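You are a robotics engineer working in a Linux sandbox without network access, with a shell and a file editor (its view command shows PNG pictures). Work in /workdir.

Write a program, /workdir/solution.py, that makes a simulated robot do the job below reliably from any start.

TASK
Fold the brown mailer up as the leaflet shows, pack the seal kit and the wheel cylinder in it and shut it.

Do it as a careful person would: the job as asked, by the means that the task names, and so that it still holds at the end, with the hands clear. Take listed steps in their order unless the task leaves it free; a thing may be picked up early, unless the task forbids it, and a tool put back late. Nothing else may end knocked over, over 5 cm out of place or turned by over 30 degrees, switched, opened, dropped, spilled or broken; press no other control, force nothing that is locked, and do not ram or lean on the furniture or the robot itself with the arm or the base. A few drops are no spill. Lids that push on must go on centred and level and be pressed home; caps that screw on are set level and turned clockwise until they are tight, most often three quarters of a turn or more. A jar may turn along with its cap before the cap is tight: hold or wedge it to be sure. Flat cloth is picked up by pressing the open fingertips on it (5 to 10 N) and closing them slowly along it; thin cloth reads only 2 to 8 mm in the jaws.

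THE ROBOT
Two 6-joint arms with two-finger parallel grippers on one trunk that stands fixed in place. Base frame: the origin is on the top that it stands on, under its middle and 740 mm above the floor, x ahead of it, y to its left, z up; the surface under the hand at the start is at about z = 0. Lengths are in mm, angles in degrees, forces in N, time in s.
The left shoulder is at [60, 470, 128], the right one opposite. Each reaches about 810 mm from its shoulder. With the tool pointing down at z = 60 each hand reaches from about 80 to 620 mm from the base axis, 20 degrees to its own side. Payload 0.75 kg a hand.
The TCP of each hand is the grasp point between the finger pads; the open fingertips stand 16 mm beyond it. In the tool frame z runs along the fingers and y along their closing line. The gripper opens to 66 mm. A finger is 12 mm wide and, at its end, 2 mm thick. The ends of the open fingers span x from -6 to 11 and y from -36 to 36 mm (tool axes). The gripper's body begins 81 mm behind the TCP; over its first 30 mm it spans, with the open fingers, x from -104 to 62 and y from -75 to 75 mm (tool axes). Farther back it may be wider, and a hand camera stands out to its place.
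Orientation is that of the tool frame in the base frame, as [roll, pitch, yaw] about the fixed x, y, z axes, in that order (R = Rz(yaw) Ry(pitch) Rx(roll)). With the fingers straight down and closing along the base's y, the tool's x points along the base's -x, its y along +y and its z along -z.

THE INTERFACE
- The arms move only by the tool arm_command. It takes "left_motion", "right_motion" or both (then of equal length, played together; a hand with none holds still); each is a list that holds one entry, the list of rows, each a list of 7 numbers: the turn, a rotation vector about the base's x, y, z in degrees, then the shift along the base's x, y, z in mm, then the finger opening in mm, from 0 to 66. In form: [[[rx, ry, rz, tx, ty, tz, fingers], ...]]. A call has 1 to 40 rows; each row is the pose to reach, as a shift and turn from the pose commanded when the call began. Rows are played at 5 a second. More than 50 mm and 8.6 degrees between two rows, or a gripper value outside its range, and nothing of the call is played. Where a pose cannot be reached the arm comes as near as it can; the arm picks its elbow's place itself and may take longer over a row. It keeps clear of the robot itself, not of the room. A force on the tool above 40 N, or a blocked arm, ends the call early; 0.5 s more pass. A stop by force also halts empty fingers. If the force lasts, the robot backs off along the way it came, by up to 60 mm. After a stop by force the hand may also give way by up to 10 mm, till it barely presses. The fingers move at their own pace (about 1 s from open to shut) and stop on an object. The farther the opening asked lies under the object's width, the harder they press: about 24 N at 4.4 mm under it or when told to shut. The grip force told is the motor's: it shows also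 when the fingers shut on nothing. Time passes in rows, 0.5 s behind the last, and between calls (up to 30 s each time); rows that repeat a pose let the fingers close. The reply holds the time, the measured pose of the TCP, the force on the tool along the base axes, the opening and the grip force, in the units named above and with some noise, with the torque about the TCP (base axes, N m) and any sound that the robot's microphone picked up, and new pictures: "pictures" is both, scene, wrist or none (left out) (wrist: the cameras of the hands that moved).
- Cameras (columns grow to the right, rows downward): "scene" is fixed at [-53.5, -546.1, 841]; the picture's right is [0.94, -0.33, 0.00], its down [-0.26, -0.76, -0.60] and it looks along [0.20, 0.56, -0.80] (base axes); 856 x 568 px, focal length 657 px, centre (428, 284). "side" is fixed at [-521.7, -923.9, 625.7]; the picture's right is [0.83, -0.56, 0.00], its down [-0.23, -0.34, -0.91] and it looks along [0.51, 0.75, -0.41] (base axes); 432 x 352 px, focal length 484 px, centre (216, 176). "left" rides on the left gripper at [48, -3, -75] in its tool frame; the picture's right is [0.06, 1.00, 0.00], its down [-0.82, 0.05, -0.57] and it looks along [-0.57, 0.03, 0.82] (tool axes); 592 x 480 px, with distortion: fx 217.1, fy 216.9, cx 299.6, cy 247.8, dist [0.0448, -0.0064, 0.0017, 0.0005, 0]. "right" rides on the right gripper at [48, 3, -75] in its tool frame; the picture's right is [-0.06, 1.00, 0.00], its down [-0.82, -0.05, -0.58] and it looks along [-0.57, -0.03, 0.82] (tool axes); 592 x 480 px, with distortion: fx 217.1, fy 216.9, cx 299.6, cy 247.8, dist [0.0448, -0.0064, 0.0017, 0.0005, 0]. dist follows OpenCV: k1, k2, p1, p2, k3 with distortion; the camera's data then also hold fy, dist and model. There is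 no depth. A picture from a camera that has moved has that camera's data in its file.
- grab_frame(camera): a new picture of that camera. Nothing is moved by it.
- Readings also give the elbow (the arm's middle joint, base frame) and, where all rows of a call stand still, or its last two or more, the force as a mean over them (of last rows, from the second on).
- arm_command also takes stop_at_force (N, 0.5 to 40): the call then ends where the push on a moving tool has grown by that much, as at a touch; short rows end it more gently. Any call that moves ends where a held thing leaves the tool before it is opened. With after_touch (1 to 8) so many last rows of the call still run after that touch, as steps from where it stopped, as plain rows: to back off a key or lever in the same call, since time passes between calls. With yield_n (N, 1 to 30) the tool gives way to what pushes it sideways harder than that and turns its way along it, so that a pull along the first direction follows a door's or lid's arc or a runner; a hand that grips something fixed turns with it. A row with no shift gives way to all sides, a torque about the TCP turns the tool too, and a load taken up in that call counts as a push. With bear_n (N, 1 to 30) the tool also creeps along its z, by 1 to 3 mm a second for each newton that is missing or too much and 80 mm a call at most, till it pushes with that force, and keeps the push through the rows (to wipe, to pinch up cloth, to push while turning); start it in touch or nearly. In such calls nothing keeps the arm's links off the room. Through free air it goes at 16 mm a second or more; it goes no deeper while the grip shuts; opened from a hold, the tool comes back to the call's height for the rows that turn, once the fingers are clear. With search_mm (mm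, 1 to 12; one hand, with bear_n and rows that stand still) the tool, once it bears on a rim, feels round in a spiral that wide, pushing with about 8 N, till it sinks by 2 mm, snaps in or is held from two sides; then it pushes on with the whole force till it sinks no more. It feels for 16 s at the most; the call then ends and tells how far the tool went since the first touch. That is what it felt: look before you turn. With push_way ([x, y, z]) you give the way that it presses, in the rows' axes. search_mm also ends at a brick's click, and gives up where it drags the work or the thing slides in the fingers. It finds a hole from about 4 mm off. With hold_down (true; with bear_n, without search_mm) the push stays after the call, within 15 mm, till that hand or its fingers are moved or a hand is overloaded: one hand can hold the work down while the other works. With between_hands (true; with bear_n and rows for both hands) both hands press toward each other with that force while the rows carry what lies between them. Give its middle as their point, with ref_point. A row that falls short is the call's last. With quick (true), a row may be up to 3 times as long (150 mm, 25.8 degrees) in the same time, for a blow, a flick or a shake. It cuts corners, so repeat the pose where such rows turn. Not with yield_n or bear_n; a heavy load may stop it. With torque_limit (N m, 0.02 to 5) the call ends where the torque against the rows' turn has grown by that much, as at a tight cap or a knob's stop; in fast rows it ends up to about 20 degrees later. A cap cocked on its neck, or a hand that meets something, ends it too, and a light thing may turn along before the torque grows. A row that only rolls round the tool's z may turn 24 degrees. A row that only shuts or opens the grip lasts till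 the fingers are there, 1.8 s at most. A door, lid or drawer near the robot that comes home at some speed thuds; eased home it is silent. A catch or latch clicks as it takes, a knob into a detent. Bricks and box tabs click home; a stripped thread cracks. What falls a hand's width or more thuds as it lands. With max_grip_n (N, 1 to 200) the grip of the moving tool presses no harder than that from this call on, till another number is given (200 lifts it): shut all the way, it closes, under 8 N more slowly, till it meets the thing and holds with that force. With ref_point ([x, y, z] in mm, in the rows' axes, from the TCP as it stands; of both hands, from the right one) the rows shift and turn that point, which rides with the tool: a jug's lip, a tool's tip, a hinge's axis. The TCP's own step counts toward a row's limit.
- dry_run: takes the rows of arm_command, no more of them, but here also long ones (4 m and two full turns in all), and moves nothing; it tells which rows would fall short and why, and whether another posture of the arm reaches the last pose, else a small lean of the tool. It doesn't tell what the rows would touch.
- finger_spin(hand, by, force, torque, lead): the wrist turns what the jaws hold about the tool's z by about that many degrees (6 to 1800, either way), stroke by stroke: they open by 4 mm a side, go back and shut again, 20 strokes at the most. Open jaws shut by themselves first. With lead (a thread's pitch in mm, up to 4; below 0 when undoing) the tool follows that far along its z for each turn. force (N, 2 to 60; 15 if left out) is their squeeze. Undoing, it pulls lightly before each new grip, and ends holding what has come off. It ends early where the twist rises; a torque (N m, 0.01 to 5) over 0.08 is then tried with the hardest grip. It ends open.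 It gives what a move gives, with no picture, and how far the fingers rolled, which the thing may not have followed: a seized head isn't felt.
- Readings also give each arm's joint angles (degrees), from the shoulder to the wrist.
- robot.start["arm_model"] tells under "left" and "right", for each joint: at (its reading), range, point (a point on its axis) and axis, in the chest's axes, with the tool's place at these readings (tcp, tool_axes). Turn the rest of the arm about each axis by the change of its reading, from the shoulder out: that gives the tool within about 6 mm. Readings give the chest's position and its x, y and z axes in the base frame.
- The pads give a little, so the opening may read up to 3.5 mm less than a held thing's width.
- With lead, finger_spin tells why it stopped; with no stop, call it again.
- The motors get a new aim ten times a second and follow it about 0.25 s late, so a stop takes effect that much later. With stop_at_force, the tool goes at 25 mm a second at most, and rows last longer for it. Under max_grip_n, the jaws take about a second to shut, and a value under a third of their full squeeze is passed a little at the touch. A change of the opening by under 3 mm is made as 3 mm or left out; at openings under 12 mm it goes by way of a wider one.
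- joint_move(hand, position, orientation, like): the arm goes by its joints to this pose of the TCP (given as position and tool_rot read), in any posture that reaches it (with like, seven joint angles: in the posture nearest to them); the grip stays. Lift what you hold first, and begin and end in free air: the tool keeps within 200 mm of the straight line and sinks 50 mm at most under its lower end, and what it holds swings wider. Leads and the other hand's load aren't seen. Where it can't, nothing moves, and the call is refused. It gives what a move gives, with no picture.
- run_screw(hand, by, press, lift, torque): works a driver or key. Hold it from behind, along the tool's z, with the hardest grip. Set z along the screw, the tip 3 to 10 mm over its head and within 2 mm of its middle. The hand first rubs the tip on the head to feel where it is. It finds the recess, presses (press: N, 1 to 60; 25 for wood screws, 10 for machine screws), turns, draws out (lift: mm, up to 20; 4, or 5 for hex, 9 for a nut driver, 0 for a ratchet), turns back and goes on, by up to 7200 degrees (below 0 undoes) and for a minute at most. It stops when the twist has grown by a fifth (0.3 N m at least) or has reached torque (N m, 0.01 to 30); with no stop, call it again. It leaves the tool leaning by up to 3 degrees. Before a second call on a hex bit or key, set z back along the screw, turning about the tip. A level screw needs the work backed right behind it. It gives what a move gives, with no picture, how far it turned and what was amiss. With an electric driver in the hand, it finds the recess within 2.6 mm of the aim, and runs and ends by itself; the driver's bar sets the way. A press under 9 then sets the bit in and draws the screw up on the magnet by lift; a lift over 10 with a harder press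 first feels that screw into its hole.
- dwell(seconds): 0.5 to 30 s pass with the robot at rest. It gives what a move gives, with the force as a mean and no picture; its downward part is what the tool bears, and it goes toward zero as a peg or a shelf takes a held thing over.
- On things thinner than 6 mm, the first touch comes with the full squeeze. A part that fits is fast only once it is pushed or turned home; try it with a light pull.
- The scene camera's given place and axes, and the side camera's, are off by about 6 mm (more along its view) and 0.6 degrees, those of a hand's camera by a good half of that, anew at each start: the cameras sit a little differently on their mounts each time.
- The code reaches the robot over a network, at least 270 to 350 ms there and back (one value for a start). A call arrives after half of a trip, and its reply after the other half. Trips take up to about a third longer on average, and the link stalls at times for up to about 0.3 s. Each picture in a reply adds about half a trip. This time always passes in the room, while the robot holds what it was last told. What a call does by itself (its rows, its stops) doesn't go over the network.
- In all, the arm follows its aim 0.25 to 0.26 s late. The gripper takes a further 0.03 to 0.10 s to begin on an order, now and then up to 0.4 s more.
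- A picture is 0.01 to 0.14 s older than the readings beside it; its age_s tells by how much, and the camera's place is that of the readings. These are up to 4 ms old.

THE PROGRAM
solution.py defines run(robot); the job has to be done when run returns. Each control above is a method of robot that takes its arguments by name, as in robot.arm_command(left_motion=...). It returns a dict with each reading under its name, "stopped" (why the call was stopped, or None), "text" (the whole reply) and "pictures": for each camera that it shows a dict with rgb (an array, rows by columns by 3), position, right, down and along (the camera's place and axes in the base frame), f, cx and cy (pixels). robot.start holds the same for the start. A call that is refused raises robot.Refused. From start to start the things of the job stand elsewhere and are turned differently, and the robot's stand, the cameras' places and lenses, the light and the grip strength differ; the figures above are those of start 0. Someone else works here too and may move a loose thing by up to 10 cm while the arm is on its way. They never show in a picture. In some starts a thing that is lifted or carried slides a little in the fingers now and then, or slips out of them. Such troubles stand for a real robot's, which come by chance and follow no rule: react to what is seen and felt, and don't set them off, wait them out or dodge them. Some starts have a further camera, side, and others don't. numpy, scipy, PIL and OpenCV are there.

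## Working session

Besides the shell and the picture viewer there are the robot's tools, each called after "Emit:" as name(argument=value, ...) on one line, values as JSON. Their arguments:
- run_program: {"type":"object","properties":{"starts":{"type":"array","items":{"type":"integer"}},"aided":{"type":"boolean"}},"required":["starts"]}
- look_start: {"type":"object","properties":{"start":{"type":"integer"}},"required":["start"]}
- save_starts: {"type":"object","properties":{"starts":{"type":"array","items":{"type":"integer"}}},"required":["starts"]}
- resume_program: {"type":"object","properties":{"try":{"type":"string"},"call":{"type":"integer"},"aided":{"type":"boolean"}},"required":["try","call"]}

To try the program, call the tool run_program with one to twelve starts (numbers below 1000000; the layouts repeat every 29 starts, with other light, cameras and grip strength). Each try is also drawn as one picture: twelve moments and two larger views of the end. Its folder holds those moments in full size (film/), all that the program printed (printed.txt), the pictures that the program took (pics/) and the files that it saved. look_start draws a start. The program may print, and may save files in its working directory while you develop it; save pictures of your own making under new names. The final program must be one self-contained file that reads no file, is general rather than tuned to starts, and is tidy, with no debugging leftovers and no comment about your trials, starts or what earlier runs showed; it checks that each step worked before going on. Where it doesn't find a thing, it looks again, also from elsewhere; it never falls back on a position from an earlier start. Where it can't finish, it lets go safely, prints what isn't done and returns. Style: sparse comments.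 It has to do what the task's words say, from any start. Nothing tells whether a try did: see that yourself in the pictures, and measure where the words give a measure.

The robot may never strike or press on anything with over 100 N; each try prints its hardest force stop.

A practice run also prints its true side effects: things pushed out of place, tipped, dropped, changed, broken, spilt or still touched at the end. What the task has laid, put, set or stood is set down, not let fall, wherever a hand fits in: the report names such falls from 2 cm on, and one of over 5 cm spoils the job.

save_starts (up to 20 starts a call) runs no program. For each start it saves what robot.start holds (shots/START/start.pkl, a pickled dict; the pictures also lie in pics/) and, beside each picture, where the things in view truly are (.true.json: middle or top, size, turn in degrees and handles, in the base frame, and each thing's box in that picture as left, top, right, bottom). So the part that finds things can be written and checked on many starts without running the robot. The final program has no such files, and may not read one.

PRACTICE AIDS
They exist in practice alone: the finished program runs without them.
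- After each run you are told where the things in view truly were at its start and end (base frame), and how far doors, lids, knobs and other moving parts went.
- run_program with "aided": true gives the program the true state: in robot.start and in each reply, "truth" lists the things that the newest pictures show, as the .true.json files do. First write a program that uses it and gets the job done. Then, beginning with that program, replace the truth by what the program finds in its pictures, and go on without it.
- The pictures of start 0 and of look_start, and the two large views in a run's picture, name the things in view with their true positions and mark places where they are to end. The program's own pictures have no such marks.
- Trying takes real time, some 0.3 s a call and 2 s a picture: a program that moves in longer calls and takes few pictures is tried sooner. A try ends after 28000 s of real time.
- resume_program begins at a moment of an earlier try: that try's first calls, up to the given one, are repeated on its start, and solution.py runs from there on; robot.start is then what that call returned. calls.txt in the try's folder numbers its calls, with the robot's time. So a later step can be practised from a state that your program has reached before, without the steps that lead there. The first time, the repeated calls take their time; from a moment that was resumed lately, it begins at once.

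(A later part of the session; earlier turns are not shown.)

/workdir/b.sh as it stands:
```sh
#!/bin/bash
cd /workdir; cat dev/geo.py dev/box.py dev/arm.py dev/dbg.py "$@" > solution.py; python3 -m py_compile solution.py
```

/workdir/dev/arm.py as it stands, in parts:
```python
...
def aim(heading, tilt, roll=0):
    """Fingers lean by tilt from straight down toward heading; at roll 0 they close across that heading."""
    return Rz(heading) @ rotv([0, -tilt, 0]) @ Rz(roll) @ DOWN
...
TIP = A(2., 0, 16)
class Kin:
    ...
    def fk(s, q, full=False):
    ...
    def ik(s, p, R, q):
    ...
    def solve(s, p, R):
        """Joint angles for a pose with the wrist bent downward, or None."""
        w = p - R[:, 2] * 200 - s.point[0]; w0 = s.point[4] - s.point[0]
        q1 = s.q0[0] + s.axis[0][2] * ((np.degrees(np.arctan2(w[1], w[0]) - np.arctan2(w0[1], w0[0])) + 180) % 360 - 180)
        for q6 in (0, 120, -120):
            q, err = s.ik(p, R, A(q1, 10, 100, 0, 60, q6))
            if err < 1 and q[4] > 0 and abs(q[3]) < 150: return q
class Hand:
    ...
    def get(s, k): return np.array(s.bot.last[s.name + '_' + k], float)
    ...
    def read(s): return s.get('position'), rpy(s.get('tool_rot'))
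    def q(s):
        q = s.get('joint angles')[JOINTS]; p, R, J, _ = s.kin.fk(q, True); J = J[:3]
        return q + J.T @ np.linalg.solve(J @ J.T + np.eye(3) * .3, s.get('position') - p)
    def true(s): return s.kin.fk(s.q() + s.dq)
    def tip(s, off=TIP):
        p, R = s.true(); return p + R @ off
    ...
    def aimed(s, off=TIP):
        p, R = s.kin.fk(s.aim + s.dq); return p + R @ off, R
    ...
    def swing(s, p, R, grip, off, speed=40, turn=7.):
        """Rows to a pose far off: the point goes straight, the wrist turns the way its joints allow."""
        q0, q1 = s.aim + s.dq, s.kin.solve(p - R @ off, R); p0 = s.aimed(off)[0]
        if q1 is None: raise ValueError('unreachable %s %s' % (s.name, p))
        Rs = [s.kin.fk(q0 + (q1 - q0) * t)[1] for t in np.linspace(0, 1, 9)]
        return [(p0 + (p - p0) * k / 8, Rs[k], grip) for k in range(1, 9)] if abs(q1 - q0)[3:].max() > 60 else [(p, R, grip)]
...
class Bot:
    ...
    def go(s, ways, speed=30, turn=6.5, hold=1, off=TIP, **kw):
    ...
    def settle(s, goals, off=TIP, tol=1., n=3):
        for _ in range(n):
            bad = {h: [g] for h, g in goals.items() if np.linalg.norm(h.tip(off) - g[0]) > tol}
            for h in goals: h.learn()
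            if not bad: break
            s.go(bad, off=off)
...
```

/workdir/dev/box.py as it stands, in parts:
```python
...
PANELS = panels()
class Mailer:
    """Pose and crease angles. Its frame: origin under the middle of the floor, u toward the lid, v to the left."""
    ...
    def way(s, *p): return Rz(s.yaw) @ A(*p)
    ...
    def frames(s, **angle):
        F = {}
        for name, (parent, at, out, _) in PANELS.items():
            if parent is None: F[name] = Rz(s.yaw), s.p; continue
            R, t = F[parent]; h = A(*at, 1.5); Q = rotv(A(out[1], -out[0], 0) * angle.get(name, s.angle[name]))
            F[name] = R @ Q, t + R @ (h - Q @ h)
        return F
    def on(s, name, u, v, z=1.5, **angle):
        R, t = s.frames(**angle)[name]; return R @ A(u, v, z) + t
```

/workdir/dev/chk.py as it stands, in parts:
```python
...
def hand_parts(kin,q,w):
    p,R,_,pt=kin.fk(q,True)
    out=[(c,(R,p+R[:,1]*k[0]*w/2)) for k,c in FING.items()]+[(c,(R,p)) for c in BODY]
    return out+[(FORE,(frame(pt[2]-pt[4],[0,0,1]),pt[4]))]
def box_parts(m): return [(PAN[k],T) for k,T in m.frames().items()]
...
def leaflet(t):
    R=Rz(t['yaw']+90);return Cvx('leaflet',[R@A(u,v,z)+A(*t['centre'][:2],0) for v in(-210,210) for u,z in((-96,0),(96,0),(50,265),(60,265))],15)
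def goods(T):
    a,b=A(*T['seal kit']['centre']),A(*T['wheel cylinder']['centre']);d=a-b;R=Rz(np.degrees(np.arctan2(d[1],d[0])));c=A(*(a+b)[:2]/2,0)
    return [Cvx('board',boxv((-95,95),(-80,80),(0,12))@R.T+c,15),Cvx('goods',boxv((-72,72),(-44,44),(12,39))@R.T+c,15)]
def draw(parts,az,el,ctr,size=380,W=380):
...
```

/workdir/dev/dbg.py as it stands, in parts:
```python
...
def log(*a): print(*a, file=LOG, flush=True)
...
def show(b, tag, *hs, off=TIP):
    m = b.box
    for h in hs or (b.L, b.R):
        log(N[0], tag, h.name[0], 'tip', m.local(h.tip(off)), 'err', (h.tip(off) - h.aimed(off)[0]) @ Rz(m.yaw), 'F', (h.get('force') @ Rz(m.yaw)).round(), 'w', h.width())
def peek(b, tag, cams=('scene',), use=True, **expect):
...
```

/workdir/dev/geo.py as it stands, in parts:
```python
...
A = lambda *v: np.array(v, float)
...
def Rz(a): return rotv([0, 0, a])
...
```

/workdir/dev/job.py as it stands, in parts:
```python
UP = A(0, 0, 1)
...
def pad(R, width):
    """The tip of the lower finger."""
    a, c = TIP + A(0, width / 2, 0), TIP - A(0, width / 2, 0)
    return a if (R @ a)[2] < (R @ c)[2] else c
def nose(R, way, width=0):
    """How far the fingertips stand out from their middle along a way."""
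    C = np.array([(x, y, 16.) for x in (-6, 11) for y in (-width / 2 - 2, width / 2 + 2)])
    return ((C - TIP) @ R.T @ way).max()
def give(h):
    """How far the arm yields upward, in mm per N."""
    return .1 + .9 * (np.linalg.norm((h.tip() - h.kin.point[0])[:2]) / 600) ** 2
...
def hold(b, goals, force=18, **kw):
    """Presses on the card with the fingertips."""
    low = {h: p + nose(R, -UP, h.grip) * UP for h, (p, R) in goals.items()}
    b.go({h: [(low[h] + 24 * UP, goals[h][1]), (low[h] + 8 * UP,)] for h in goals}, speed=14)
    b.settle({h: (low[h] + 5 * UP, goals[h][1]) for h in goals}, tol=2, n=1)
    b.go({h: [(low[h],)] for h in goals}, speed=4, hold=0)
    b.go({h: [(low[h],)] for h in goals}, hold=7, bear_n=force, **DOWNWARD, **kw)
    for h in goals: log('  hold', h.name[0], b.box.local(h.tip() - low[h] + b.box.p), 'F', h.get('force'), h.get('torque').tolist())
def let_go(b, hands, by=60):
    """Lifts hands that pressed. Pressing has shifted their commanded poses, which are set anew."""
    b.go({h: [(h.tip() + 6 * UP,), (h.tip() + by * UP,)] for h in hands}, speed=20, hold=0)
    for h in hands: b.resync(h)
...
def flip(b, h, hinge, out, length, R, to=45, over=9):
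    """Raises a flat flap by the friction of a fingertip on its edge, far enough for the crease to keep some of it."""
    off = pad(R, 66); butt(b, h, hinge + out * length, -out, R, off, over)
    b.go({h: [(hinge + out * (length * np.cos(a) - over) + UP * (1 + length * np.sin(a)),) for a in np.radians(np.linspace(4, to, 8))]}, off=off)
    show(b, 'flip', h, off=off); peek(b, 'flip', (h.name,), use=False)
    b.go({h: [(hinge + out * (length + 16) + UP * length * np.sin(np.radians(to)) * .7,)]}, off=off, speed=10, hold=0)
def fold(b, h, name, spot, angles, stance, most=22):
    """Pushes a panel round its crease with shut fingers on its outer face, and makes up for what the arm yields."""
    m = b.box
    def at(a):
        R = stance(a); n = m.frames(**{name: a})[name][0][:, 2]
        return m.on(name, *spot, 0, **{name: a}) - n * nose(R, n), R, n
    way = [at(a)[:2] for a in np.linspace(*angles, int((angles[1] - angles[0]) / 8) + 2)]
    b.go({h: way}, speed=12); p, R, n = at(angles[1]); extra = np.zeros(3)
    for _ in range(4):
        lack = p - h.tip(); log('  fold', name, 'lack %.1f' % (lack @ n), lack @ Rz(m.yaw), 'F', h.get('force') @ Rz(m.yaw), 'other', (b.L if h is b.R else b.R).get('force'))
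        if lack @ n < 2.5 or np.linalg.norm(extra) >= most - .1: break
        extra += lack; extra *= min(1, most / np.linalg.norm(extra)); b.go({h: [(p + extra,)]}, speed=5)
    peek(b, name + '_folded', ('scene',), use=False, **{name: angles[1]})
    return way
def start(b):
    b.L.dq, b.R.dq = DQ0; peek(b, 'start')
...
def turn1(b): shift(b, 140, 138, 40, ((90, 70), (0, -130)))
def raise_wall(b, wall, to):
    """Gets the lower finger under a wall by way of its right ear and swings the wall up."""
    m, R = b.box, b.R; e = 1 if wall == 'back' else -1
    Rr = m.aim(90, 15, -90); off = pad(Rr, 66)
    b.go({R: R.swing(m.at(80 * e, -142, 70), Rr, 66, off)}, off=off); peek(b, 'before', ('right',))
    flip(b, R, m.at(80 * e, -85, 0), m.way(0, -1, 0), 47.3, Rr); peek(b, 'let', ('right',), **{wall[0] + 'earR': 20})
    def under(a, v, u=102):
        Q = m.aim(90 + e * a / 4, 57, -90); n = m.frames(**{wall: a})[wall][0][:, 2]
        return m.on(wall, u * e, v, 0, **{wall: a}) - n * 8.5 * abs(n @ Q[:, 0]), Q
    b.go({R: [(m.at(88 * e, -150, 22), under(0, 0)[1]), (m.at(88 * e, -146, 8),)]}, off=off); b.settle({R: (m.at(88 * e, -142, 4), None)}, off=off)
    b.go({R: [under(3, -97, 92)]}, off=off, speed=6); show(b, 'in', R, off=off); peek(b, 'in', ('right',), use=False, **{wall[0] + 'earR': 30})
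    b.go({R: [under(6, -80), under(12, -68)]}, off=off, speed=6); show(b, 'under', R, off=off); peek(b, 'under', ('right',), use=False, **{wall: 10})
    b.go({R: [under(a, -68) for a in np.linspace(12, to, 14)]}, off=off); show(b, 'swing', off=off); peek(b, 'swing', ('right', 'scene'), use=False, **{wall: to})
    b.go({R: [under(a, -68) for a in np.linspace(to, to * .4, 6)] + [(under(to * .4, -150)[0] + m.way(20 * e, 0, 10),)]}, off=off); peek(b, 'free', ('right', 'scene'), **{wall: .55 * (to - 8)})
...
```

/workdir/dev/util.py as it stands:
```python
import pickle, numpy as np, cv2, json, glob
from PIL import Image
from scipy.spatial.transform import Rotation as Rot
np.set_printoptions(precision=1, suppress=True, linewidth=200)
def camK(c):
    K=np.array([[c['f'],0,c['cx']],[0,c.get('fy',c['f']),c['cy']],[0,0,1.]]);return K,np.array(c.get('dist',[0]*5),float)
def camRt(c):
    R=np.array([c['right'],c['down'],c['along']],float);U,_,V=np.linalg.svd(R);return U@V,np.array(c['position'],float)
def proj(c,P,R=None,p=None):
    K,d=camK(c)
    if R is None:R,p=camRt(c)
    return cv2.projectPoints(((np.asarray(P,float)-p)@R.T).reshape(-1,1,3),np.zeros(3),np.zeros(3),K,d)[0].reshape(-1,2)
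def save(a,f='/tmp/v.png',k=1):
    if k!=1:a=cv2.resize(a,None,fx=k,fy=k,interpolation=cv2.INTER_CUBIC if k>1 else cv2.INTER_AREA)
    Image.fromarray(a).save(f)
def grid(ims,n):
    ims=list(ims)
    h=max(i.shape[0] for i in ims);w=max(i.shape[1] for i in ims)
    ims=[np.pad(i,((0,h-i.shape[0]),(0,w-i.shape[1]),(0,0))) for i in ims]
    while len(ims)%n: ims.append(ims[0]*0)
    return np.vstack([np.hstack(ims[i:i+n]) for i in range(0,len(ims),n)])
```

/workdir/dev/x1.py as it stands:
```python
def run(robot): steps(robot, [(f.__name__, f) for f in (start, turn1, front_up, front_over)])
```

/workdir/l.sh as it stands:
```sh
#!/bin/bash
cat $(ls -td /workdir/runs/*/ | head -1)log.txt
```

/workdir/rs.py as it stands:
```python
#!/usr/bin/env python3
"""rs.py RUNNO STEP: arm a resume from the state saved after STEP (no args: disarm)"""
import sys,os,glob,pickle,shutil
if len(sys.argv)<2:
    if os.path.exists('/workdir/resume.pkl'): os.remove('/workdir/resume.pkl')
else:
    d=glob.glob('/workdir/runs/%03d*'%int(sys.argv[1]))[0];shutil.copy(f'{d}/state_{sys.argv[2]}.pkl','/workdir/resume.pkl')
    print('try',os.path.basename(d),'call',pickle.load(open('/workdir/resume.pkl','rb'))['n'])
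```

View /tmp/v.png

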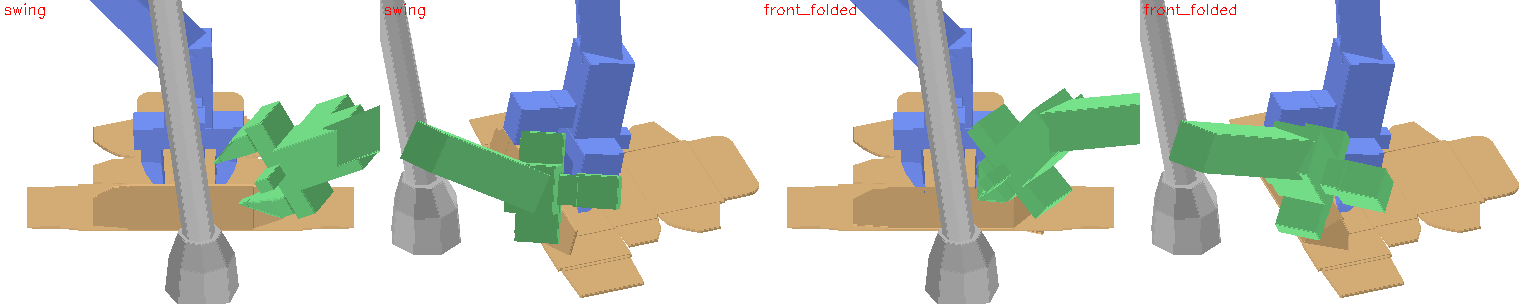

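```bash
cd /workdir && python3 - <<'E'
s=open('dev/job.py').read()
a=s.index('def fold(');z=s.index('def start(')
s=s[:a]+'''def sweep(b, h, at, a0, a1, off=TIP, lag=0, most=24):
    """Pushes a panel round its crease, and makes up for what the arm yields. at(angle) gives place, stance and way."""
    m = b.box; p, R, n = at(a1)
    b.go({h: [(at(a)[0] + lag, at(a)[1]) for a in np.linspace(a0, a1, int(abs(a1 - a0) / 8) + 2)[1:]]}, speed=12, off=off)
    for _ in range(4):
        lack = p - h.tip(off); log('  sweep', a1, 'lack %.1f' % (lack @ n), lack @ Rz(m.yaw), 'F', h.get('force') @ Rz(m.yaw), 'other', (b.L if h is b.R else b.R).get('force'))
        if lack @ n < 2.5 or np.linalg.norm(lag) >= most - .1: break
        lag = lag + lack; lag *= min(1, most / np.linalg.norm(lag)); b.go({h: [(p + lag,)]}, speed=5, off=off)
    return lag
'''+s[z:]
a=s.index('def raise_wall(')
s=s[:a]+'''def get_under(b, wall):
    """Gets the lower finger under a wall by way of its right ear."""
    m, R = b.box, b.R; e = 1 if wall == 'back' else -1
    Rr = m.aim(90, 15, -90); off = pad(Rr, 66)
    b.go({R: R.swing(m.at(85 * e, -142, 70), Rr, 66, off)}, off=off); peek(b, 'before', ('right',))
    flip(b, R, m.at(85 * e, -85, 0), m.way(0, -1, 0), 47.3, Rr); peek(b, 'let', ('right',), **{wall[0] + 'earR': 20})
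    def under(a, v=-66, u=104):
        Q = m.aim(90 + e * a / 7, 55 - max(a - 40, 0) / 5.5, -90); n = m.frames(**{wall: a})[wall][0][:, 2]
        return m.on(wall, u * e, v, 0, **{wall: a}) - n * 8.5 * abs(n @ Q[:, 0]), Q, n
    b.go({R: [(m.at(88 * e, -150, 22), under(0)[1]), (m.at(88 * e, -146, 8),)]}, off=off); b.settle({R: (m.at(88 * e, -142, 4), None)}, off=off)
    b.go({R: [under(3, -97, 92)[:2]]}, off=off, speed=6); show(b, 'in', R, off=off); peek(b, 'in', ('right',), use=False, **{wall[0] + 'earR': 30})
    b.go({R: [under(6, -80)[:2], under(12)[:2]]}, off=off, speed=6); show(b, 'under', R, off=off); peek(b, 'under', ('right',), use=False, **{wall: 10})
    return under, off
def front_up(b):
    m, L, R = b.box, b.L, b.R; Rl = m.aim(-170, 32, 0)
    b.go({L: L.swing(m.at(28, -30, 70), Rl, 0, TIP)}); hold(b, {L: (m.at(28, -30, 3), Rl)})
    under, off = get_under(b, 'front'); a0, lag = 12, 0
    for a in (50, 90, 120):
        lag = sweep(b, R, under, a0, a, off, lag); a0 = a; peek(b, 'swing%d' % a, ('scene',), use=False, front=a)
    b.kept = lag
def front_over(b):
    m, L, R = b.box, b.L, b.R; e, wall = -1, 'front'; off = pad(R.aimed()[1], 66)
    def under(a, v=-66, u=104):
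        Q = m.aim(90 + e * a / 7, 55 - max(a - 40, 0) / 5.5, -90); n = m.frames(**{wall: a})[wall][0][:, 2]
        return m.on(wall, u * e, v, 0, **{wall: a}) - n * 8.5 * abs(n @ Q[:, 0]), Q, n
    let_go(b, [L], 80); peek(b, 'alone', ('scene',), use=False); show(b, 'alone', off=off); a0, lag = 120, b.kept
    for a in (145, 165):
        lag = sweep(b, R, under, a0, a, off, lag); a0 = a; peek(b, 'swing%d' % a, ('scene',), use=False, front=a)
    b.go({R: [under(a)[:2] for a in np.linspace(165, 65, 9)] + [(m.at(-110, -110, 80),)]}, off=off); peek(b, 'free', ('right', 'scene'), front=82)
'''
open('dev/job.py','w').write(s)
E
./b.sh dev/job.py dev/x1.py; OWN=1 ./mock.py 0
```

```text
start 
pressed lbox:9(finger/back) rbox:5(finger/outerR)
moved lbox:9(finger/back) rbox:5(finger/outerR)
shifted 
before hh:18(block/rail) lbox:6(finger/back)
flip hh:23(rail/block) lbox:6(finger/back)
let lbox:6(finger/back)
in lbox:6(finger/back) rbox:8(finger/fearR)
under lbox:6(finger/back) rbox:-9(finger/fearR)
swing50 lbox:6(finger/back) rbox:-6(finger/fearR)
swing90 hh:13(block/finger) lbox:6(finger/back) rbox:-1(finger/front)
swing120 hh:-12(block/finger) lbox:6(finger/back) rbox:4(finger/fearR)
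alone hh:-8(block/finger) rbox:4(finger/fearR)
swing145 hh:7(finger/finger) rbox:6(finger/front)
swing165 hh:-8(finger/finger) rbox:8(finger/fearR)
free hh:-9(tip/finger)
mock ok
left [  49.  -15.   62.    0.   44. -114.] [ 66.  23. 142.  51.  95.  50.] maxstep [2. 4. 6. 3. 5. 7.]
right [ 44.   5.  78.   2.  23. -31.] [ 78.  33. 116.  82.  85.  65.] maxstep [3. 5. 4. 9. 5. 9.]
```

```bash
cd /workdir && cat > dev/plan.py <<'E'
"""stance optimiser (dev only): opt(frames(params)->list of (angles, {hand:(p,R,w,off)}), bounds)"""
import sys,pickle,json,glob,time
sys.path.insert(0,'/workdir/dev')
from util import *
for f in('geo','box','arm','chk'): exec(open(f'/workdir/dev/{f}.py').read())
exec(open('/workdir/dev/job.py').read())
ST=pickle.load(open('/workdir/shots/0/start.pkl','rb'))
KIN={h[0].upper():Kin(ST['arm_model'][h],A(0,0,128)) for h in('left','right')}
TT=[{t['name']:t for f in glob.glob(f'/workdir/shots/{k}/pics/*.true.json') for t in json.load(open(f))['things']} for k in range(29)]
class Set:
    def __init__(s,parts):
        s.P=np.vstack([c.P@T[0].T+T[1] for c,T in parts]).astype(np.float32);s.pn=np.concatenate([[c.name]*len(c.P) for c,T in parts])
        N=[c.eq[:,:3]@T[0].T for c,T in parts];s.N=np.vstack(N).astype(np.float32);s.d=np.concatenate([c.eq[:,3]-n@T[1] for n,(c,T) in zip(N,parts)]).astype(np.float32)
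        s.i=np.cumsum([0]+[len(n) for n in N[:-1]]);s.names=[c.name for c,T in parts];s.lo,s.hi=s.P.min(0)-40,s.P.max(0)+40
def half(a,b):
    k=((a.P>b.lo)&(a.P<b.hi)).all(1)
    if not k.any(): return 40,'',''
    D=np.maximum.reduceat(b.N@a.P[k].T+b.d[:,None],b.i,0);j,i=np.unravel_index(D.argmin(),D.shape)
    return float(D[j,i]),a.pn[k][i],b.names[j]
def gap(a,b):
    y=half(b,a);return min(half(a,b),(y[0],y[2],y[1]))
FIXS=Set([(c,I3) for c in FIX+ARMBASE])
def room(skip=(22,),only=None):
    L=[t for k,t in enumerate(TT) if k not in skip and(only is None or k in only)]
    return Set([(leaflet(t['box leaflet']),I3) for t in L if 'box leaflet' in t]),Set([(c,I3) for t in L for c in goods(t)])
LEAF,GOODS=room()
m=Mailer();m.p,m.yaw=A(140,138,0),40.
WARM={}
def score(k,angles,poses,skip=('base',),goods=True):
    m.angle.update(dict.fromkeys(PANELS,0.));m.angle.update(angles);out={};H={}
    B=Set([x for x in box_parts(m) if x[0].name not in skip])
    for h,(p,R,w,off) in poses.items():
        kin=KIN[h];p=p-R@off;q,e=kin.ik(p,R,WARM[k,h]) if (k,h) in WARM else (None,9)
        if e>1 or q[4]<0: q=kin.solve(p,R)
        if q is None: return {h+'reach':(-60-np.linalg.norm(p-R[:,2]*200-kin.point[1])/20,'','')}
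        WARM[k,h]=q;X=hand_parts(kin,q,w);H[h]=Set(X);Y=Set([x for x in X if x[0].name not in('tip','finger')]);Fi=Set([x for x in X if x[0].name=='finger'])
        pt=kin.fk(q,True)[3]
        out[h+'wp']=(min(q[4]-8,124-q[4]+12),'','');out[h+'roll']=(175-max(abs(q[5]),abs(q[3]))+5,'','');out[h+'elbow']=(min(q[2]-15,172-q[2]+10),'','')
        out[h+'fix']=(lambda g:(g[0]-8,*g[1:]))(gap(H[h],FIXS));out[h+'box']=gap(Y,B);g=gap(Fi,B);out[h+'fbox']=(g[0]+14,*g[1:]);out[h+'low']=(Y.P[:,2].min(),'','')
        out[h+'leaf']=half(Y,LEAF)
        if goods: out[h+'goods']=half(Y,GOODS)
    if len(H)>1: out['hh']=(lambda g:(g[0]-6,*g[1:]))(gap(H['L'],H['R']))
    return out
def opt(frames,bounds,secs=40,x0=None,seed=0,cap=25,**kw):
    names=list(bounds);lo,hi=np.array([bounds[n] for n in names],float).T;rng=np.random.default_rng(seed)
    def ev(x):
        return {(k,n):v for k,f in enumerate(frames(**dict(zip(names,x)))) for n,v in score(k,*f,**kw).items()}
    def cost(x): return np.log(np.exp(-np.minimum([v[0] for v in ev(x).values()],cap)/3).sum())*3
    t=time.time();P=[]
    if x0: P.append((cost(x:=np.array(x0,float)),x))
    while time.time()-t<secs*.3: x=rng.uniform(lo,hi);P.append((cost(x),x))
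    P=sorted(P,key=lambda a:a[0])[:4];n=0
    while time.time()-t<secs:
        f=(time.time()-t)/secs;i=n%(len(P) if f<.7 else 1);n+=1
        x=np.clip(P[i][1]+rng.normal(size=len(lo))*(hi-lo)*.2*(1.1-f)*(rng.random(len(lo))<.5),lo,hi);c=cost(x)
        if c<P[i][0]: P[i]=c,x
        if f>.65: P.sort(key=lambda a:a[0])
    for c,x in P[:2 if secs else 1]:
        print('%.0f'%-c,' '.join('%s=%.0f'%a for a in zip(names,x)),'|',' '.join('%d%s:%.0f(%s/%s)'%(*k,*v) for k,v in sorted(ev(x).items(),key=lambda a:a[1][0])[:6]))
    return dict(zip(names,P[0][1]))
def view(frames,x,az=(0,70),el=35,ks=None):
    ims=[]
    for k,(angles,poses) in enumerate(frames(**x)):
        if ks and k not in ks: continue
        score(k,angles,poses);P=[(col,hand_parts(KIN[h],WARM[k,h],poses[h][2])) for h,col in(('L',(120,150,255)),('R',(120,230,140))) if h in poses]
        ims+=[draw([((235,190,130),box_parts(m)),*P,((200,200,200),[(c,I3) for c in FIX])],m.yaw+a,el,m.at(20,0,80),520) for a in az]
    save(grid(ims,min(4,len(ims))))
def holder(u,v,hd,tilt,roll,w=0,z=3):
    R=m.aim(hd,tilt,roll);return m.at(u,v,z)+nose(R,-UP,w)*UP,R,w,TIP
def pusher(name,spot,angles,R,w=0):
    n=m.frames(**angles)[name][0][:,2];off=pad(R,w) if w else TIP
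    return m.on(name,*spot,0,**angles)-n*nose(R,n),R,w,off
E
cat > /tmp/a.py <<'E'
exec(open('/workdir/dev/plan.py').read())
def F(hv,hd,ht,hr,h1,t1,r1):
    L=holder(28,hv,hd,ht,hr);out=[]
    for a in(10,90,125,155):
        f=min(a/110,1);R=m.aim(90+(h1-90)*f,55+(t1-55)*f,-90+(r1+90)*f);an=dict(front=a)
        out.append((an,dict(L=L,R=pusher('front',(-104,-64),an,R,66))))
    return out
opt(F,dict(hv=(-30,-10),hd=(-220,-90),ht=(10,45),hr=(-180,180),h1=(40,110),t1=(20,60),r1=(-150,-30)),60,skip=('base','fearR'))
E
cat > /tmp/b.py <<'E'
exec(open('/workdir/dev/plan.py').read())
def F(hu,hv,hd,ht,hr,h1,t1,r1):
    L=holder(hu,hv,hd,ht,hr);out=[]
    for a in(10,90,128):
        f=min(a/100,1);R=m.aim(90+(h1-90)*f,55+(t1-55)*f,-90+(r1+90)*f);an=dict(back=a)
        out.append((an,dict(L=L,R=pusher('back',(102,-64),an,R,66))))
    return out
opt(F,dict(hu=(-45,-20),hv=(-35,-10),hd=(-100,20),ht=(10,60),hr=(-180,180),h1=(80,140),t1=(20,70),r1=(-150,-30)),60,skip=('base','bearR'))
E
export OMP_NUM_THREADS=1 OPENBLAS_NUM_THREADS=1; (python3 /tmp/a.py > /tmp/a.out 2>&1 & python3 /tmp/b.py > /tmp/b.out 2>&1; wait); cat /tmp/a.out /tmp/b.out
```

```text
8 hv=-10 hd=-188 ht=37 hr=-130 h1=45 t1=26 r1=-49 | 0Rfbox:9(finger/front) 0Rgoods:15(rail/board) 1Rfbox:16(finger/front) 3hh:19(rail/finger) 2Rfbox:22(finger/front) 0Lfbox:22(finger/back)
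7 hv=-30 hd=-162 ht=45 hr=-25 h1=70 t1=43 r1=-94 | 0Rfbox:9(finger/front) 0Rgoods:14(rail/board) 1Rfbox:15(finger/front) 2Rfbox:19(finger/front) 3hh:20(finger/tip) 3Rfbox:21(finger/front)
-4 hu=-41 hv=-29 hd=-60 ht=42 hr=-150 h1=105 t1=70 r1=-46 | 1Rbox:-2(rail/wingR) 2Lbox:-1(cam/lid) 1Rleaf:3(body/leaflet) 0Rleaf:4(body/leaflet) 0Lfix:8(rail/polefoot) 1Lfix:8(rail/polefoot)
-8 hu=-37 hv=-26 hd=20 ht=36 hr=-25 h1=99 t1=58 r1=-97 | 2Lbox:-7(bracket/tuck) 1Rbox:-2(cam/wingR) 0Lfix:2(cam/polefoot) 1Lfix:2(cam/polefoot) 2Lfix:2(cam/polefoot) 2hh:3(block/finger)
```

```bash
cd /workdir && cat > /tmp/a.py <<'E'
exec(open('/workdir/dev/plan.py').read())
def F(hu,hv,hd,ht,hr,h1,t1,r1):
    L=holder(hu,hv,hd,ht,hr);out=[]
    for a in(10,55,95):
        f=min(a/95,1);R=m.aim(90+(h1-90)*f,55+(t1-55)*f,-90+(r1+90)*f);an=dict(back=a,front=82)
        out.append((an,dict(L=L,R=pusher('back',(102,-64),an,R,66))))
    return out
opt(F,dict(hu=(-30,0),hv=(-35,0),hd=(-120,20),ht=(0,50),hr=(-180,180),h1=(80,140),t1=(20,70),r1=(-150,-30)),70,skip=('base','bearR'))
E
cat > /tmp/b.py <<'E'
exec(open('/workdir/dev/plan.py').read())
def F(hu,hv,hd,ht,hr,h1,t1,r1,t2):
    H=holder(hu,hv,hd,ht,hr);out=[]
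    for a in(48,90,135):
        R=m.aim(h1,t1+(t2-t1)*(a-48)/87,r1);an=dict(back=a,front=82)
        out.append((an,dict(R=H,L=pusher('back',(104,-30),an,R))))
    return out
opt(F,dict(hu=(-35,-10),hv=(-82,-65),hd=(50,110),ht=(20,60),hr=(-180,180),h1=(150,260),t1=(50,80),r1=(-180,180),t2=(0,70)),70)
E
export OMP_NUM_THREADS=1 OPENBLAS_NUM_THREADS=1; (python3 /tmp/a.py > /tmp/a.out 2>&1 & python3 /tmp/b.py > /tmp/b.out 2>&1; wait); cat /tmp/a.out /tmp/b.out
```

```text
-1 hu=-11 hv=0 hd=-47 ht=14 hr=-162 h1=85 t1=70 r1=-30 | 2Rbox:1(rail/wingR) 1Rbox:6(rail/wingR) 0Rleaf:7(body/leaflet) 2Lbox:9(cam/lid) 0Rfbox:10(finger/back) 1Rfbox:12(finger/back)
-2 hu=-30 hv=-10 hd=-89 ht=8 hr=-121 h1=94 t1=70 r1=-30 | 2Rbox:1(rail/wingR) 1Rbox:2(rail/wingR) 0Rleaf:6(body/leaflet) 2Lbox:8(forearm/tuck) 0Lfbox:9(finger/front) 1Lfbox:9(finger/front)
-4 hu=-10 hv=-82 hd=98 ht=45 hr=-98 h1=178 t1=50 r1=180 t2=49 | 0Lbox:-2(cam/lid) 2Rfbox:1(finger/wingR) 2Rbox:3(rail/wingR) 0Rbox:6(block/wingR) 1Rbox:10(rail/wingR) 0Lfbox:10(finger/lid)
-5 hu=-24 hv=-82 hd=89 ht=49 hr=-125 h1=177 t1=52 r1=-180 t2=27 | 0Lbox:-3(cam/lid) 2Rfbox:0(finger/wingR) 2Rbox:1(rail/wingR) 1Rbox:2(rail/wingR) 0Rbox:4(rail/innerR) 0Rlow:7(/)
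```

```bash
cd /workdir && python3 - <<'E'
s=open('dev/job.py').read()
s=s.replace("m.aim(90 + e * a / 7, 55 - max(a - 40, 0) / 5.5, -90)","m.aim(90 + e * 20 * min(a / 110, 1), 55 - 12 * min(a / 110, 1), -90)")
s=s.replace("Rl = m.aim(-170, 32, 0)","Rl = m.aim(-162, 42, -25)").replace("m.at(28, -30, 70)","m.at(36, -28, 70)").replace("m.at(28, -30, 3)","m.at(36, -28, 3)")
s=s.replace("let_go(b, [L], 80);","let_go(b, [L], 50); b.go({L: [(m.at(90, 40, 120),)]});")
open('dev/job.py','w').write(s)
E
./b.sh dev/job.py dev/x1.py; OWN=1 ./mock.py 0
```

```text
start 
pressed lbox:9(finger/back) rbox:5(finger/outerR)
moved lbox:9(finger/back) rbox:5(finger/outerR)
shifted 
before lbox:2(finger/back)
flip lbox:2(finger/back)
let lbox:2(finger/back)
in lbox:2(finger/back) rbox:8(finger/fearR)
under lbox:2(finger/back) rbox:-10(finger/fearR)
swing50 lbox:2(finger/back) rbox:-7(finger/fearR)
swing90 lbox:2(finger/back) rbox:0(finger/front)
swing120 lbox:2(finger/back) rbox:5(finger/fearR)
alone rbox:5(finger/fearR)
swing145 rbox:5(finger/fearR)
swing165 rbox:5(finger/fearR)
free 
mock ok
left [  28.  -19.   62.    0.   44. -154.] [ 66.  23. 142.  70.  95.  50.] maxstep [4. 5. 6. 4. 5. 9.]
right [ 44.   5.  85.   2.  23. -31.] [ 78.  30. 115.  81.  85.  65.] maxstep [3. 4. 4. 9. 5. 9.]
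```

Emit:
run_program(starts=[0], aided=true)

```text
start 0: the program ran to its end; ended at 91 s after 59 calls; force stops 1, the hardest at 48 N; side effects: none; picture: runs/028_start0/film.png
truly, at the start (base frame, mm): brown mailer middle [159.0, 145.0, 2.0], turned -79.0 degrees; seal kit middle [77.0, -302.0, 20.0], turned 164.0 degrees; brown mailer inside top [163.0, 146.0, 3.0], turned -79.0 degrees; wheel cylinder middle [104.0, -210.0, 25.0], turned 164.0 degrees; brown mailer right lid wing middle [341.0, 77.0, 2.0], turned to 0.0 degrees (shut 90.0, open 0.0); brown mailer right back ear middle [260.0, 55.0, 2.0], turned to 0.0 degrees (shut 90.0, open 0.0); brown mailer lid middle [322.0, 176.0, 2.0], turned to -0.0 degrees (shut 90.0, open 0.0); brown mailer tuck flap middle [399.0, 191.0, 2.0], turned to -0.0 degrees (shut 90.0, open 0.0); brown mailer back wall middle [241.0, 161.0, 2.0], turned to -0.0 degrees (shut 90.0, open 0.0); blue shorts middle [345.0, -374.0, 33.0], its own corners (two of the hem, then the upper outer ends) [[337.0, -426.0, 1.0], [454.0, -421.0, 1.0], [468.0, -313.0, 3.0], [319.0, -286.0, 3.0]], the middle of its top edge [424.0, -358.0, 1.0], 18% lying open; box leaflet middle [577.0, 127.0, 133.0], turned -96.0 degrees; brown mailer right outer wall middle [182.0, 26.0, 2.0], turned to -0.0 degrees (shut 90.0, open 0.0); brown mailer right wall top middle [188.0, -9.0, 2.0], turned to -0.0 degrees (shut 90.0, open 0.0); brown mailer right inner wall middle [195.0, -43.0, 2.0], turned to -0.0 degrees (shut 90.0, open 0.0); brown mailer left lid wing middle [303.0, 275.0, 2.0], turned to 0.0 degrees (shut 90.0, open 0.0); brown mailer left back ear middle [220.0, 266.0, 2.0], turned to 0.0 degrees (shut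 90.0, open 0.0)
truly, at the end (base frame, mm): brown mailer middle [123.0, 173.0, 18.0], turned -51.0 degrees; seal kit middle [77.0, -302.0, 20.0], turned 164.0 degrees; brown mailer inside top [126.0, 176.0, 18.0], turned -51.0 degrees; wheel cylinder middle [104.0, -210.0, 25.0], turned 164.0 degrees; brown mailer right front ear middle [132.0, 43.0, 51.0], turned to 18.0 degrees (shut 90.0, open 0.0); brown mailer back wall middle [186.0, 225.0, 2.0], turned to 18.0 degrees (shut 90.0, open 0.0); brown mailer lid middle [250.0, 277.0, 2.0], turned to 0.4 degrees (shut 90.0, open 0.0); brown mailer right wall top middle [222.0, 52.0, 18.0], turned to 0.7 degrees (shut 90.0, open 0.0); brown mailer right outer wall middle [199.0, 80.0, 18.0], turned to -0.2 degrees (shut 90.0, open 0.0); brown mailer right inner wall middle [244.0, 25.0, 18.0], turned to -0.0 degrees (shut 90.0, open 0.0); brown mailer front wall middle [62.0, 123.0, 45.0], turned to 1.3 degrees (shut 90.0, open 0.0); brown mailer left back ear middle [117.0, 307.0, 2.0], turned to 0.9 degrees (shut 90.0, open 0.0); brown mailer right back ear middle [253.0, 140.0, 2.0], turned to 0.3 degrees (shut 90.0, open 0.0); brown mailer left lid wing middle [186.0, 355.0, 2.0], turned to 1.4 degrees (shut 90.0, open 0.0); brown mailer right lid wing middle [314.0, 198.0, 2.0], turned to 0.2 degrees (shut 90.0, open 0.0); brown mailer left outer wall middle [47.0, 267.0, 18.0], turned to 0.3 degrees (shut 90.0, open 0.0)
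truly, parts that move: brown mailer right lid wing turns from 90 (shut) to 0 (open) degrees: 0 at the start, 0 to 0.2 on the way, 0.2 at the end; brown mailer right back ear turns from 90 (shut) to 0 (open) degrees: 0 at the start, 0 to 0.3 on the way, 0.3 at the end; brown mailer lid turns from 90 (shut) to 0 (open) degrees: -0 at the start, -0.1 to 1.8 on the way, 0.4 at the end; brown mailer tuck flap turns from 90 (shut) to 0 (open) degrees: -0 at the start, -0 to -0 on the way, -0 at the end; brown mailer back wall turns from 90 (shut) to 0 (open) degrees: -0 at the start, -0 to 45.3 on the way, 18 at the end; brown mailer right outer wall turns from 90 (shut) to 0 (open) degrees: -0 at the start, -0.2 to 3 on the way, -0.2 at the end; brown mailer right wall top turns from 90 (shut) to 0 (open) degrees: -0 at the start, -0 to 0.7 on the way, 0.7 at the end; brown mailer right inner wall turns from 90 (shut) to 0 (open) degrees: -0 at the start, -0 to -0 on the way, -0 at the end
```

```bash
cd /workdir && ./l.sh
```

```text
== start
1 start t 0.0 ([159.0, 145.0, 2.0], 11.0, 0) 
== turn1
  hold l [-0.6 -1.1  0.8] F [ 0.2  0.2 11.7] [0.31, 0.21, 0.0]
  hold r [ 1.9  0.2 -0.4] F [ 0.9 -0.1 11.6] [-0.42, 0.2, 0.06]
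7 pressed t 11.9 ([159.0, 145.0, 2.0], 11.0, 0) 
8 moved l tip [19.5 97.5  4.3] err [ 4.8 -8.   1.3] F [ 9. -7. 10.] w 0.0
8 moved r tip [  53.5 -106.1    4.9] err [-0.3  2.9 -0.4] F [-11. -14.   9.] w 0.0
9 moved t 15.9 ([137.0, 139.0, 2.0], 37.0, 0) 
10 moved l tip [79.2 72.9  4.3] err [ 1.4 -9.3  1.3] F [  5. -11.  14.] w 0.0
10 moved r tip [  31.5 -126.6    4.8] err [ 0.1  4.3 -0.5] F [-16.  -6.   9.] w 0.0
11 moved t 17.8 ([138.0, 138.0, 2.0], 39.0, 0) 
15 shifted t 22.1 ([138.0, 138.0, 2.0], 39.0, 0) 
== front_up
  hold l [-1.6 -4.8 -1.5] F [-0.5  8.1 25.8] [-0.02, 0.18, -0.22]
22 before t 36.1 ([139.0, 133.0, 2.0], 39.0, 0) 
  touch r z 0.7 give 0.66 pen 5.7 F [ 1.   2.  13.9]
29 butt r tip [ -81.8 -131.5    1.3] err [ 3.2 -8.2  6.3] F [-18. -19.   9.] w 65.9
30 flip r tip [ -84.2 -110.6   36. ] err [ 0.8 -1.2  1.6] F [-6. -6. -4.] w 65.9
31 flip t 50.6 ([139.0, 133.0, 2.0], 39.0, 0) fearR=8
33 let t 53.0 ([139.0, 133.0, 2.0], 39.0, 0) fearR=8
36 in r tip [-87.8 -99.1   2.1] err [ 4.3 -2.1  0.5] F [-10.  -9.   6.] w 65.9
37 in t 60.0 ([139.0, 133.0, 2.0], 39.0, 0) fearR=23
38 under r tip [-101.8  -71.4    3.8] err [ 1.7 -5.4 -5.4] F [-1. -6. -9.] w 65.9
39 under t 63.0 ([139.0, 133.0, 4.0], 39.0, 3) front=4 back=3 fearR=32
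  sweep 50 lack 8.0 [ 1.9  3.7 10.2] F [ -1.2  -5.2 -10.6] other [-1.8  9.2 29.2]
  sweep 50 lack 0.1 [-1.8  2.7  2.2] F [ -4.   -7.5 -11.9] other [-2.5 11.  30.9]
42 swing50 t 67.2 ([141.0, 134.0, 16.0], 39.0, 16) front=7 back=16 outerL=3 fearR=37 outerR=3
43 >> stopped in row 7 (left hand): the force on the tool passed its limit at 48 N (the readings are from after the stop); the commanded pose is now the measured one
  sweep 90 lack 6.2 [ 6.2 -1.3 -1.6] F [5.  2.7 1.8] other [-0.7  0.6  1.9]
  sweep 90 lack -7.6 [-7.6 -1.7 -9.9] F [-17.   -9.6  -1.3] other [1.1 3.4 3.4]
45 swing90 t 71.9 ([147.0, 140.0, 33.0], 39.0, 37) front=5 back=37 fearR=35
  sweep 120 lack 0.8 [-4.3 -2.2 -9. ] F [-21.3 -12.8   0.8] other [2.  4.8 6.2]
47 swing120 t 74.2 ([151.0, 143.0, 39.0], 39.0, 46) front=2 back=45 outerL=2 fearR=32 outerR=2
== front_over
51 alone t 79.5 ([152.0, 149.0, 48.0], 46.0, 28) back=22 lid=2 wingL=3 fearR=23
51 alone l tip [ 90.3  71.7 111.6] err [-0.3  0.   0.9] F [  1. -11.  -3.] w 0.0
51 alone r tip [-24.1 -63.2  62.4] err [0.4 0.3 2.7] F [-9. -6.  1.] w 65.9
  sweep 145 lack 3.8 [ -9.2  -2.  -11. ] F [-14.7  -8.    0.6] other [ 8.3 -6.8 -2.6]
  sweep 145 lack -1.9 [ 1.5 -0.7  3.3] F [16.5  9.2 -4.1] other [ 6.9 -6.9 -3.3]
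54 swing145 t 83.5 ([155.0, 163.0, 29.0], 47.0, 24) back=22 lid=2 wingL=2 fearR=21
  sweep 165 lack -0.4 [-0.  -0.3  0.4] F [-12.6  -7.    2.9] other [ 6.2 -5.1 -3.3]
56 swing165 t 85.7 ([160.0, 172.0, 21.0], 49.0, 22) back=21 fearR=20
59 free t 89.6 ([123.0, 173.0, 18.0], 39.0, 18) back=18 fearR=18
```

```bash
cd /workdir
python3 - <<'E'
s=open('dev/job.py').read()
s=s.replace('''def give(h):''','''def sole(R, width=0):
    """The lowest point of the fingertips, from their middle."""
    C = (np.array([(x, y, 16.) for x in (-6, 11) for y in (-width / 2 - 2, width / 2 + 2)]) - TIP) @ R.T
    w = np.exp(C[:, 2].min() - C[:, 2]); return A(*(w @ C / w.sum())[:2], C[:, 2].min())
def give(h):''')
s=s.replace("low = {h: p + nose(R, -UP, h.grip) * UP for","low = {h: p - sole(R, h.grip) for")
open('dev/job.py','w').write(s)
s=open('dev/plan.py').read()
s=s.replace("m.at(u,v,z)+nose(R,-UP,w)*UP","m.at(u,v,z)-sole(R,w)")
open('dev/plan.py','w').write(s)
E
cat > /tmp/a.py <<'E'
exec(open('/workdir/dev/plan.py').read())
def F(hv,hd,ht,hr,h1,t1,r1):
    L=holder(0,hv,hd,ht,hr);out=[]
    for a in(10,90,132):
        f=min(a/110,1);R=m.aim(90+(h1-90)*f,55+(t1-55)*f,-90+(r1+90)*f);an=dict(front=a)
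        out.append((an,dict(L=L,R=pusher('front',(-106,-64),an,R,66))))
    return out
opt(F,dict(hv=(-30,-15),hd=(-220,-90),ht=(10,40),hr=(-180,180),h1=(40,110),t1=(20,60),r1=(-150,-30)),60,skip=('base','fearR'))
E
cat > /tmp/b.py <<'E'
exec(open('/workdir/dev/plan.py').read())
def F(hv,hd,ht,hr,h1,t1,r1):
    L=holder(0,hv,hd,ht,hr);out=[]
    for a in(10,90,125):
        f=min(a/110,1);R=m.aim(90+(h1-90)*f,55+(t1-55)*f,-90+(r1+90)*f);an=dict(front=a,back=80)
        out.append((an,dict(L=L,R=pusher('front',(-106,-64),an,R,66))))
    return out
opt(F,dict(hv=(-30,0),hd=(-220,-40),ht=(0,40),hr=(-180,180),h1=(40,110),t1=(20,60),r1=(-150,-30)),60,skip=('base','fearR'))
E
export OMP_NUM_THREADS=1 OPENBLAS_NUM_THREADS=1; (python3 /tmp/a.py > /tmp/a.out 2>&1 & python3 /tmp/b.py > /tmp/b.out 2>&1; wait); cat /tmp/a.out /tmp/b.out
```

```text
8 hv=-17 hd=-160 ht=38 hr=-105 h1=62 t1=20 r1=-36 | 0Rfbox:10(finger/front) 0Rgoods:16(rail/board) 1Rfbox:17(finger/front) 2hh:17(rail/finger) 0Lbox:21(rail/back) 1Lbox:21(rail/back)
8 hv=-15 hd=-163 ht=37 hr=-99 h1=70 t1=24 r1=-44 | 0Rfbox:10(finger/front) 0Rgoods:16(rail/board) 1Rfbox:16(finger/front) 2hh:16(rail/finger) 2Lfbox:21(finger/front) 0Rbox:21(rail/topR)
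3 hv=0 hd=-57 ht=18 hr=-145 h1=107 t1=43 r1=-30 | 2Lfbox:5(finger/front) 0Rfbox:10(finger/front) 1Rfbox:10(finger/front) 2Rfbox:12(finger/front) 0Rgoods:12(rail/board) 2Lbox:13(rail/front)
2 hv=0 hd=-48 ht=20 hr=-180 h1=56 t1=60 r1=-142 | 2Lfbox:4(finger/front) 0hh:7(rail/finger) 1Lbox:10(rail/front) 0Rfbox:10(finger/front) 1Lfbox:11(finger/front) 0Rgoods:12(rail/board)
```

```bash
cd /workdir && python3 - <<'E'
s=open('dev/job.py').read()
s=s.replace("m.aim(90 + e * 20 * min(a / 110, 1), 55 - 12 * min(a / 110, 1), -90)","m.aim(*(A(90, 55, -90) + A(-24, -31, 48) * min(a / 110, 1)))").replace("u=104","u=106")
s=s.replace("Rl = m.aim(-162, 42, -25)","Rl = m.aim(-160, 38, -105)").replace("m.at(36, -28, 70)","m.at(3, -15, 70)").replace("m.at(36, -28, 3)","m.at(3, -15, 3)")
open('dev/job.py','w').write(s)
E
./b.sh dev/job.py dev/x1.py; OWN=1 ./mock.py 0 | tail -12; ./rs.py 28 turn1
```

```text
in lbox:11(finger/back) rbox:7(finger/fearR)
under lbox:11(finger/back) rbox:-13(finger/fearR)
swing50 lbox:11(finger/back) rbox:-5(finger/front)
swing90 lbox:11(finger/back) rbox:2(finger/front)
swing120 lbox:11(finger/back) rbox:6(finger/front)
alone hh:8(rail/block) rbox:6(finger/front)
swing145 rbox:8(finger/front)
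swing165 rbox:9(finger/fearR)
free 
mock ok
left [ 31. -21.  62.   0.  39. -16.] [ 65.  23. 142.  72.  95. 151.] maxstep [5. 4. 6. 4. 6. 5.]
right [ 44.   4.  76.   2.  24. -31.] [ 79.  33. 113.  80.  85.  65.] maxstep [3. 4. 5. 9. 5. 9.]
try 028_start0 call 15
```

Emit:
resume_program(try="028_start0", call=15, aided=true)

```text
start 0: the program ran to its end; ended at 95 s after 44 calls; force stops 0; side effects: none; picture: runs/029_start0/film.png
truly, at the start (base frame, mm): brown mailer middle [159.0, 145.0, 2.0], turned -79.0 degrees; seal kit middle [77.0, -302.0, 20.0], turned 164.0 degrees; brown mailer inside top [163.0, 146.0, 3.0], turned -79.0 degrees; wheel cylinder middle [104.0, -210.0, 25.0], turned 164.0 degrees; brown mailer right lid wing middle [341.0, 77.0, 2.0], turned to 0.0 degrees (shut 90.0, open 0.0); brown mailer right back ear middle [260.0, 55.0, 2.0], turned to 0.0 degrees (shut 90.0, open 0.0); brown mailer lid middle [322.0, 176.0, 2.0], turned to -0.0 degrees (shut 90.0, open 0.0); brown mailer tuck flap middle [399.0, 191.0, 2.0], turned to -0.0 degrees (shut 90.0, open 0.0); brown mailer back wall middle [241.0, 161.0, 2.0], turned to -0.0 degrees (shut 90.0, open 0.0); blue shorts middle [345.0, -374.0, 33.0], its own corners (two of the hem, then the upper outer ends) [[337.0, -426.0, 1.0], [454.0, -421.0, 1.0], [468.0, -313.0, 3.0], [319.0, -286.0, 3.0]], the middle of its top edge [424.0, -358.0, 1.0], 18% lying open; box leaflet middle [577.0, 127.0, 133.0], turned -96.0 degrees; brown mailer right outer wall middle [182.0, 26.0, 2.0], turned to -0.0 degrees (shut 90.0, open 0.0); brown mailer right wall top middle [188.0, -9.0, 2.0], turned to -0.0 degrees (shut 90.0, open 0.0); brown mailer right inner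 wall middle [195.0, -43.0, 2.0], turned to -0.0 degrees (shut 90.0, open 0.0); brown mailer left lid wing middle [303.0, 275.0, 2.0], turned to 0.0 degrees (shut 90.0, open 0.0); brown mailer left back ear middle [220.0, 266.0, 2.0], turned to 0.0 degrees (shut 90.0, open 0.0)
truly, at the end (base frame, mm): brown mailer middle [135.0, 133.0, 2.0], turned -55.0 degrees; seal kit middle [77.0, -302.0, 20.0], turned 164.0 degrees; brown mailer inside top [138.0, 135.0, 3.0], turned -55.0 degrees; wheel cylinder middle [104.0, -210.0, 25.0], turned 164.0 degrees; brown mailer right front ear middle [137.0, 5.0, 27.0], turned to 23.2 degrees (shut 90.0, open 0.0); brown mailer front wall middle [72.0, 88.0, 20.0], turned to 36.1 degrees (shut 90.0, open 0.0); brown mailer back wall middle [204.0, 181.0, 2.0], turned to -0.0 degrees (shut 90.0, open 0.0); brown mailer left back ear middle [141.0, 268.0, 2.0], turned to 0.3 degrees (shut 90.0, open 0.0); brown mailer right outer wall middle [205.0, 34.0, 2.0], turned to 0.0 degrees (shut 90.0, open 0.0); brown mailer lid middle [271.0, 228.0, 2.0], turned to 0.0 degrees (shut 90.0, open 0.0); brown mailer left lid wing middle [213.0, 311.0, 2.0], turned to 0.1 degrees (shut 90.0, open 0.0); brown mailer right wall top middle [225.0, 4.0, 2.0], turned to 0.5 degrees (shut 90.0, open 0.0); brown mailer right inner wall middle [245.0, -24.0, 2.0], turned to -0.0 degrees (shut 90.0, open 0.0); brown mailer left outer wall middle [65.0, 232.0, 2.0], turned to 0.2 degrees (shut 90.0, open 0.0); brown mailer left wall top middle [45.0, 261.0, 2.0], turned to 0.1 degrees (shut 90.0, open 0.0); brown mailer tuck flap middle [336.0, 273.0, 2.0], turned to 0.0 degrees (shut 90.0, open 0.0)
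truly, parts that move: brown mailer right lid wing turns from 90 (shut) to 0 (open) degrees: 0 at the start, 0 to 0.2 on the way, 0.2 at the end; brown mailer right back ear turns from 90 (shut) to 0 (open) degrees: 0 at the start, 0 to 0.2 on the way, 0.1 at the end; brown mailer lid turns from 90 (shut) to 0 (open) degrees: -0 at the start, -0.1 to 0.1 on the way, 0 at the end; brown mailer tuck flap turns from 90 (shut) to 0 (open) degrees: -0 at the start, -0 to -0 on the way, 0 at the end; brown mailer back wall turns from 90 (shut) to 0 (open) degrees: -0 at the start, -0 to 0.2 on the way, -0 at the end; brown mailer right outer wall turns from 90 (shut) to 0 (open) degrees: -0 at the start, -0 to 0.1 on the way, 0 at the end; brown mailer right wall top turns from 90 (shut) to 0 (open) degrees: -0 at the start, -0 to 0.7 on the way, 0.5 at the end; brown mailer right inner wall turns from 90 (shut) to 0 (open) degrees: -0 at the start, -0 to -0 on the way, -0 at the end
```

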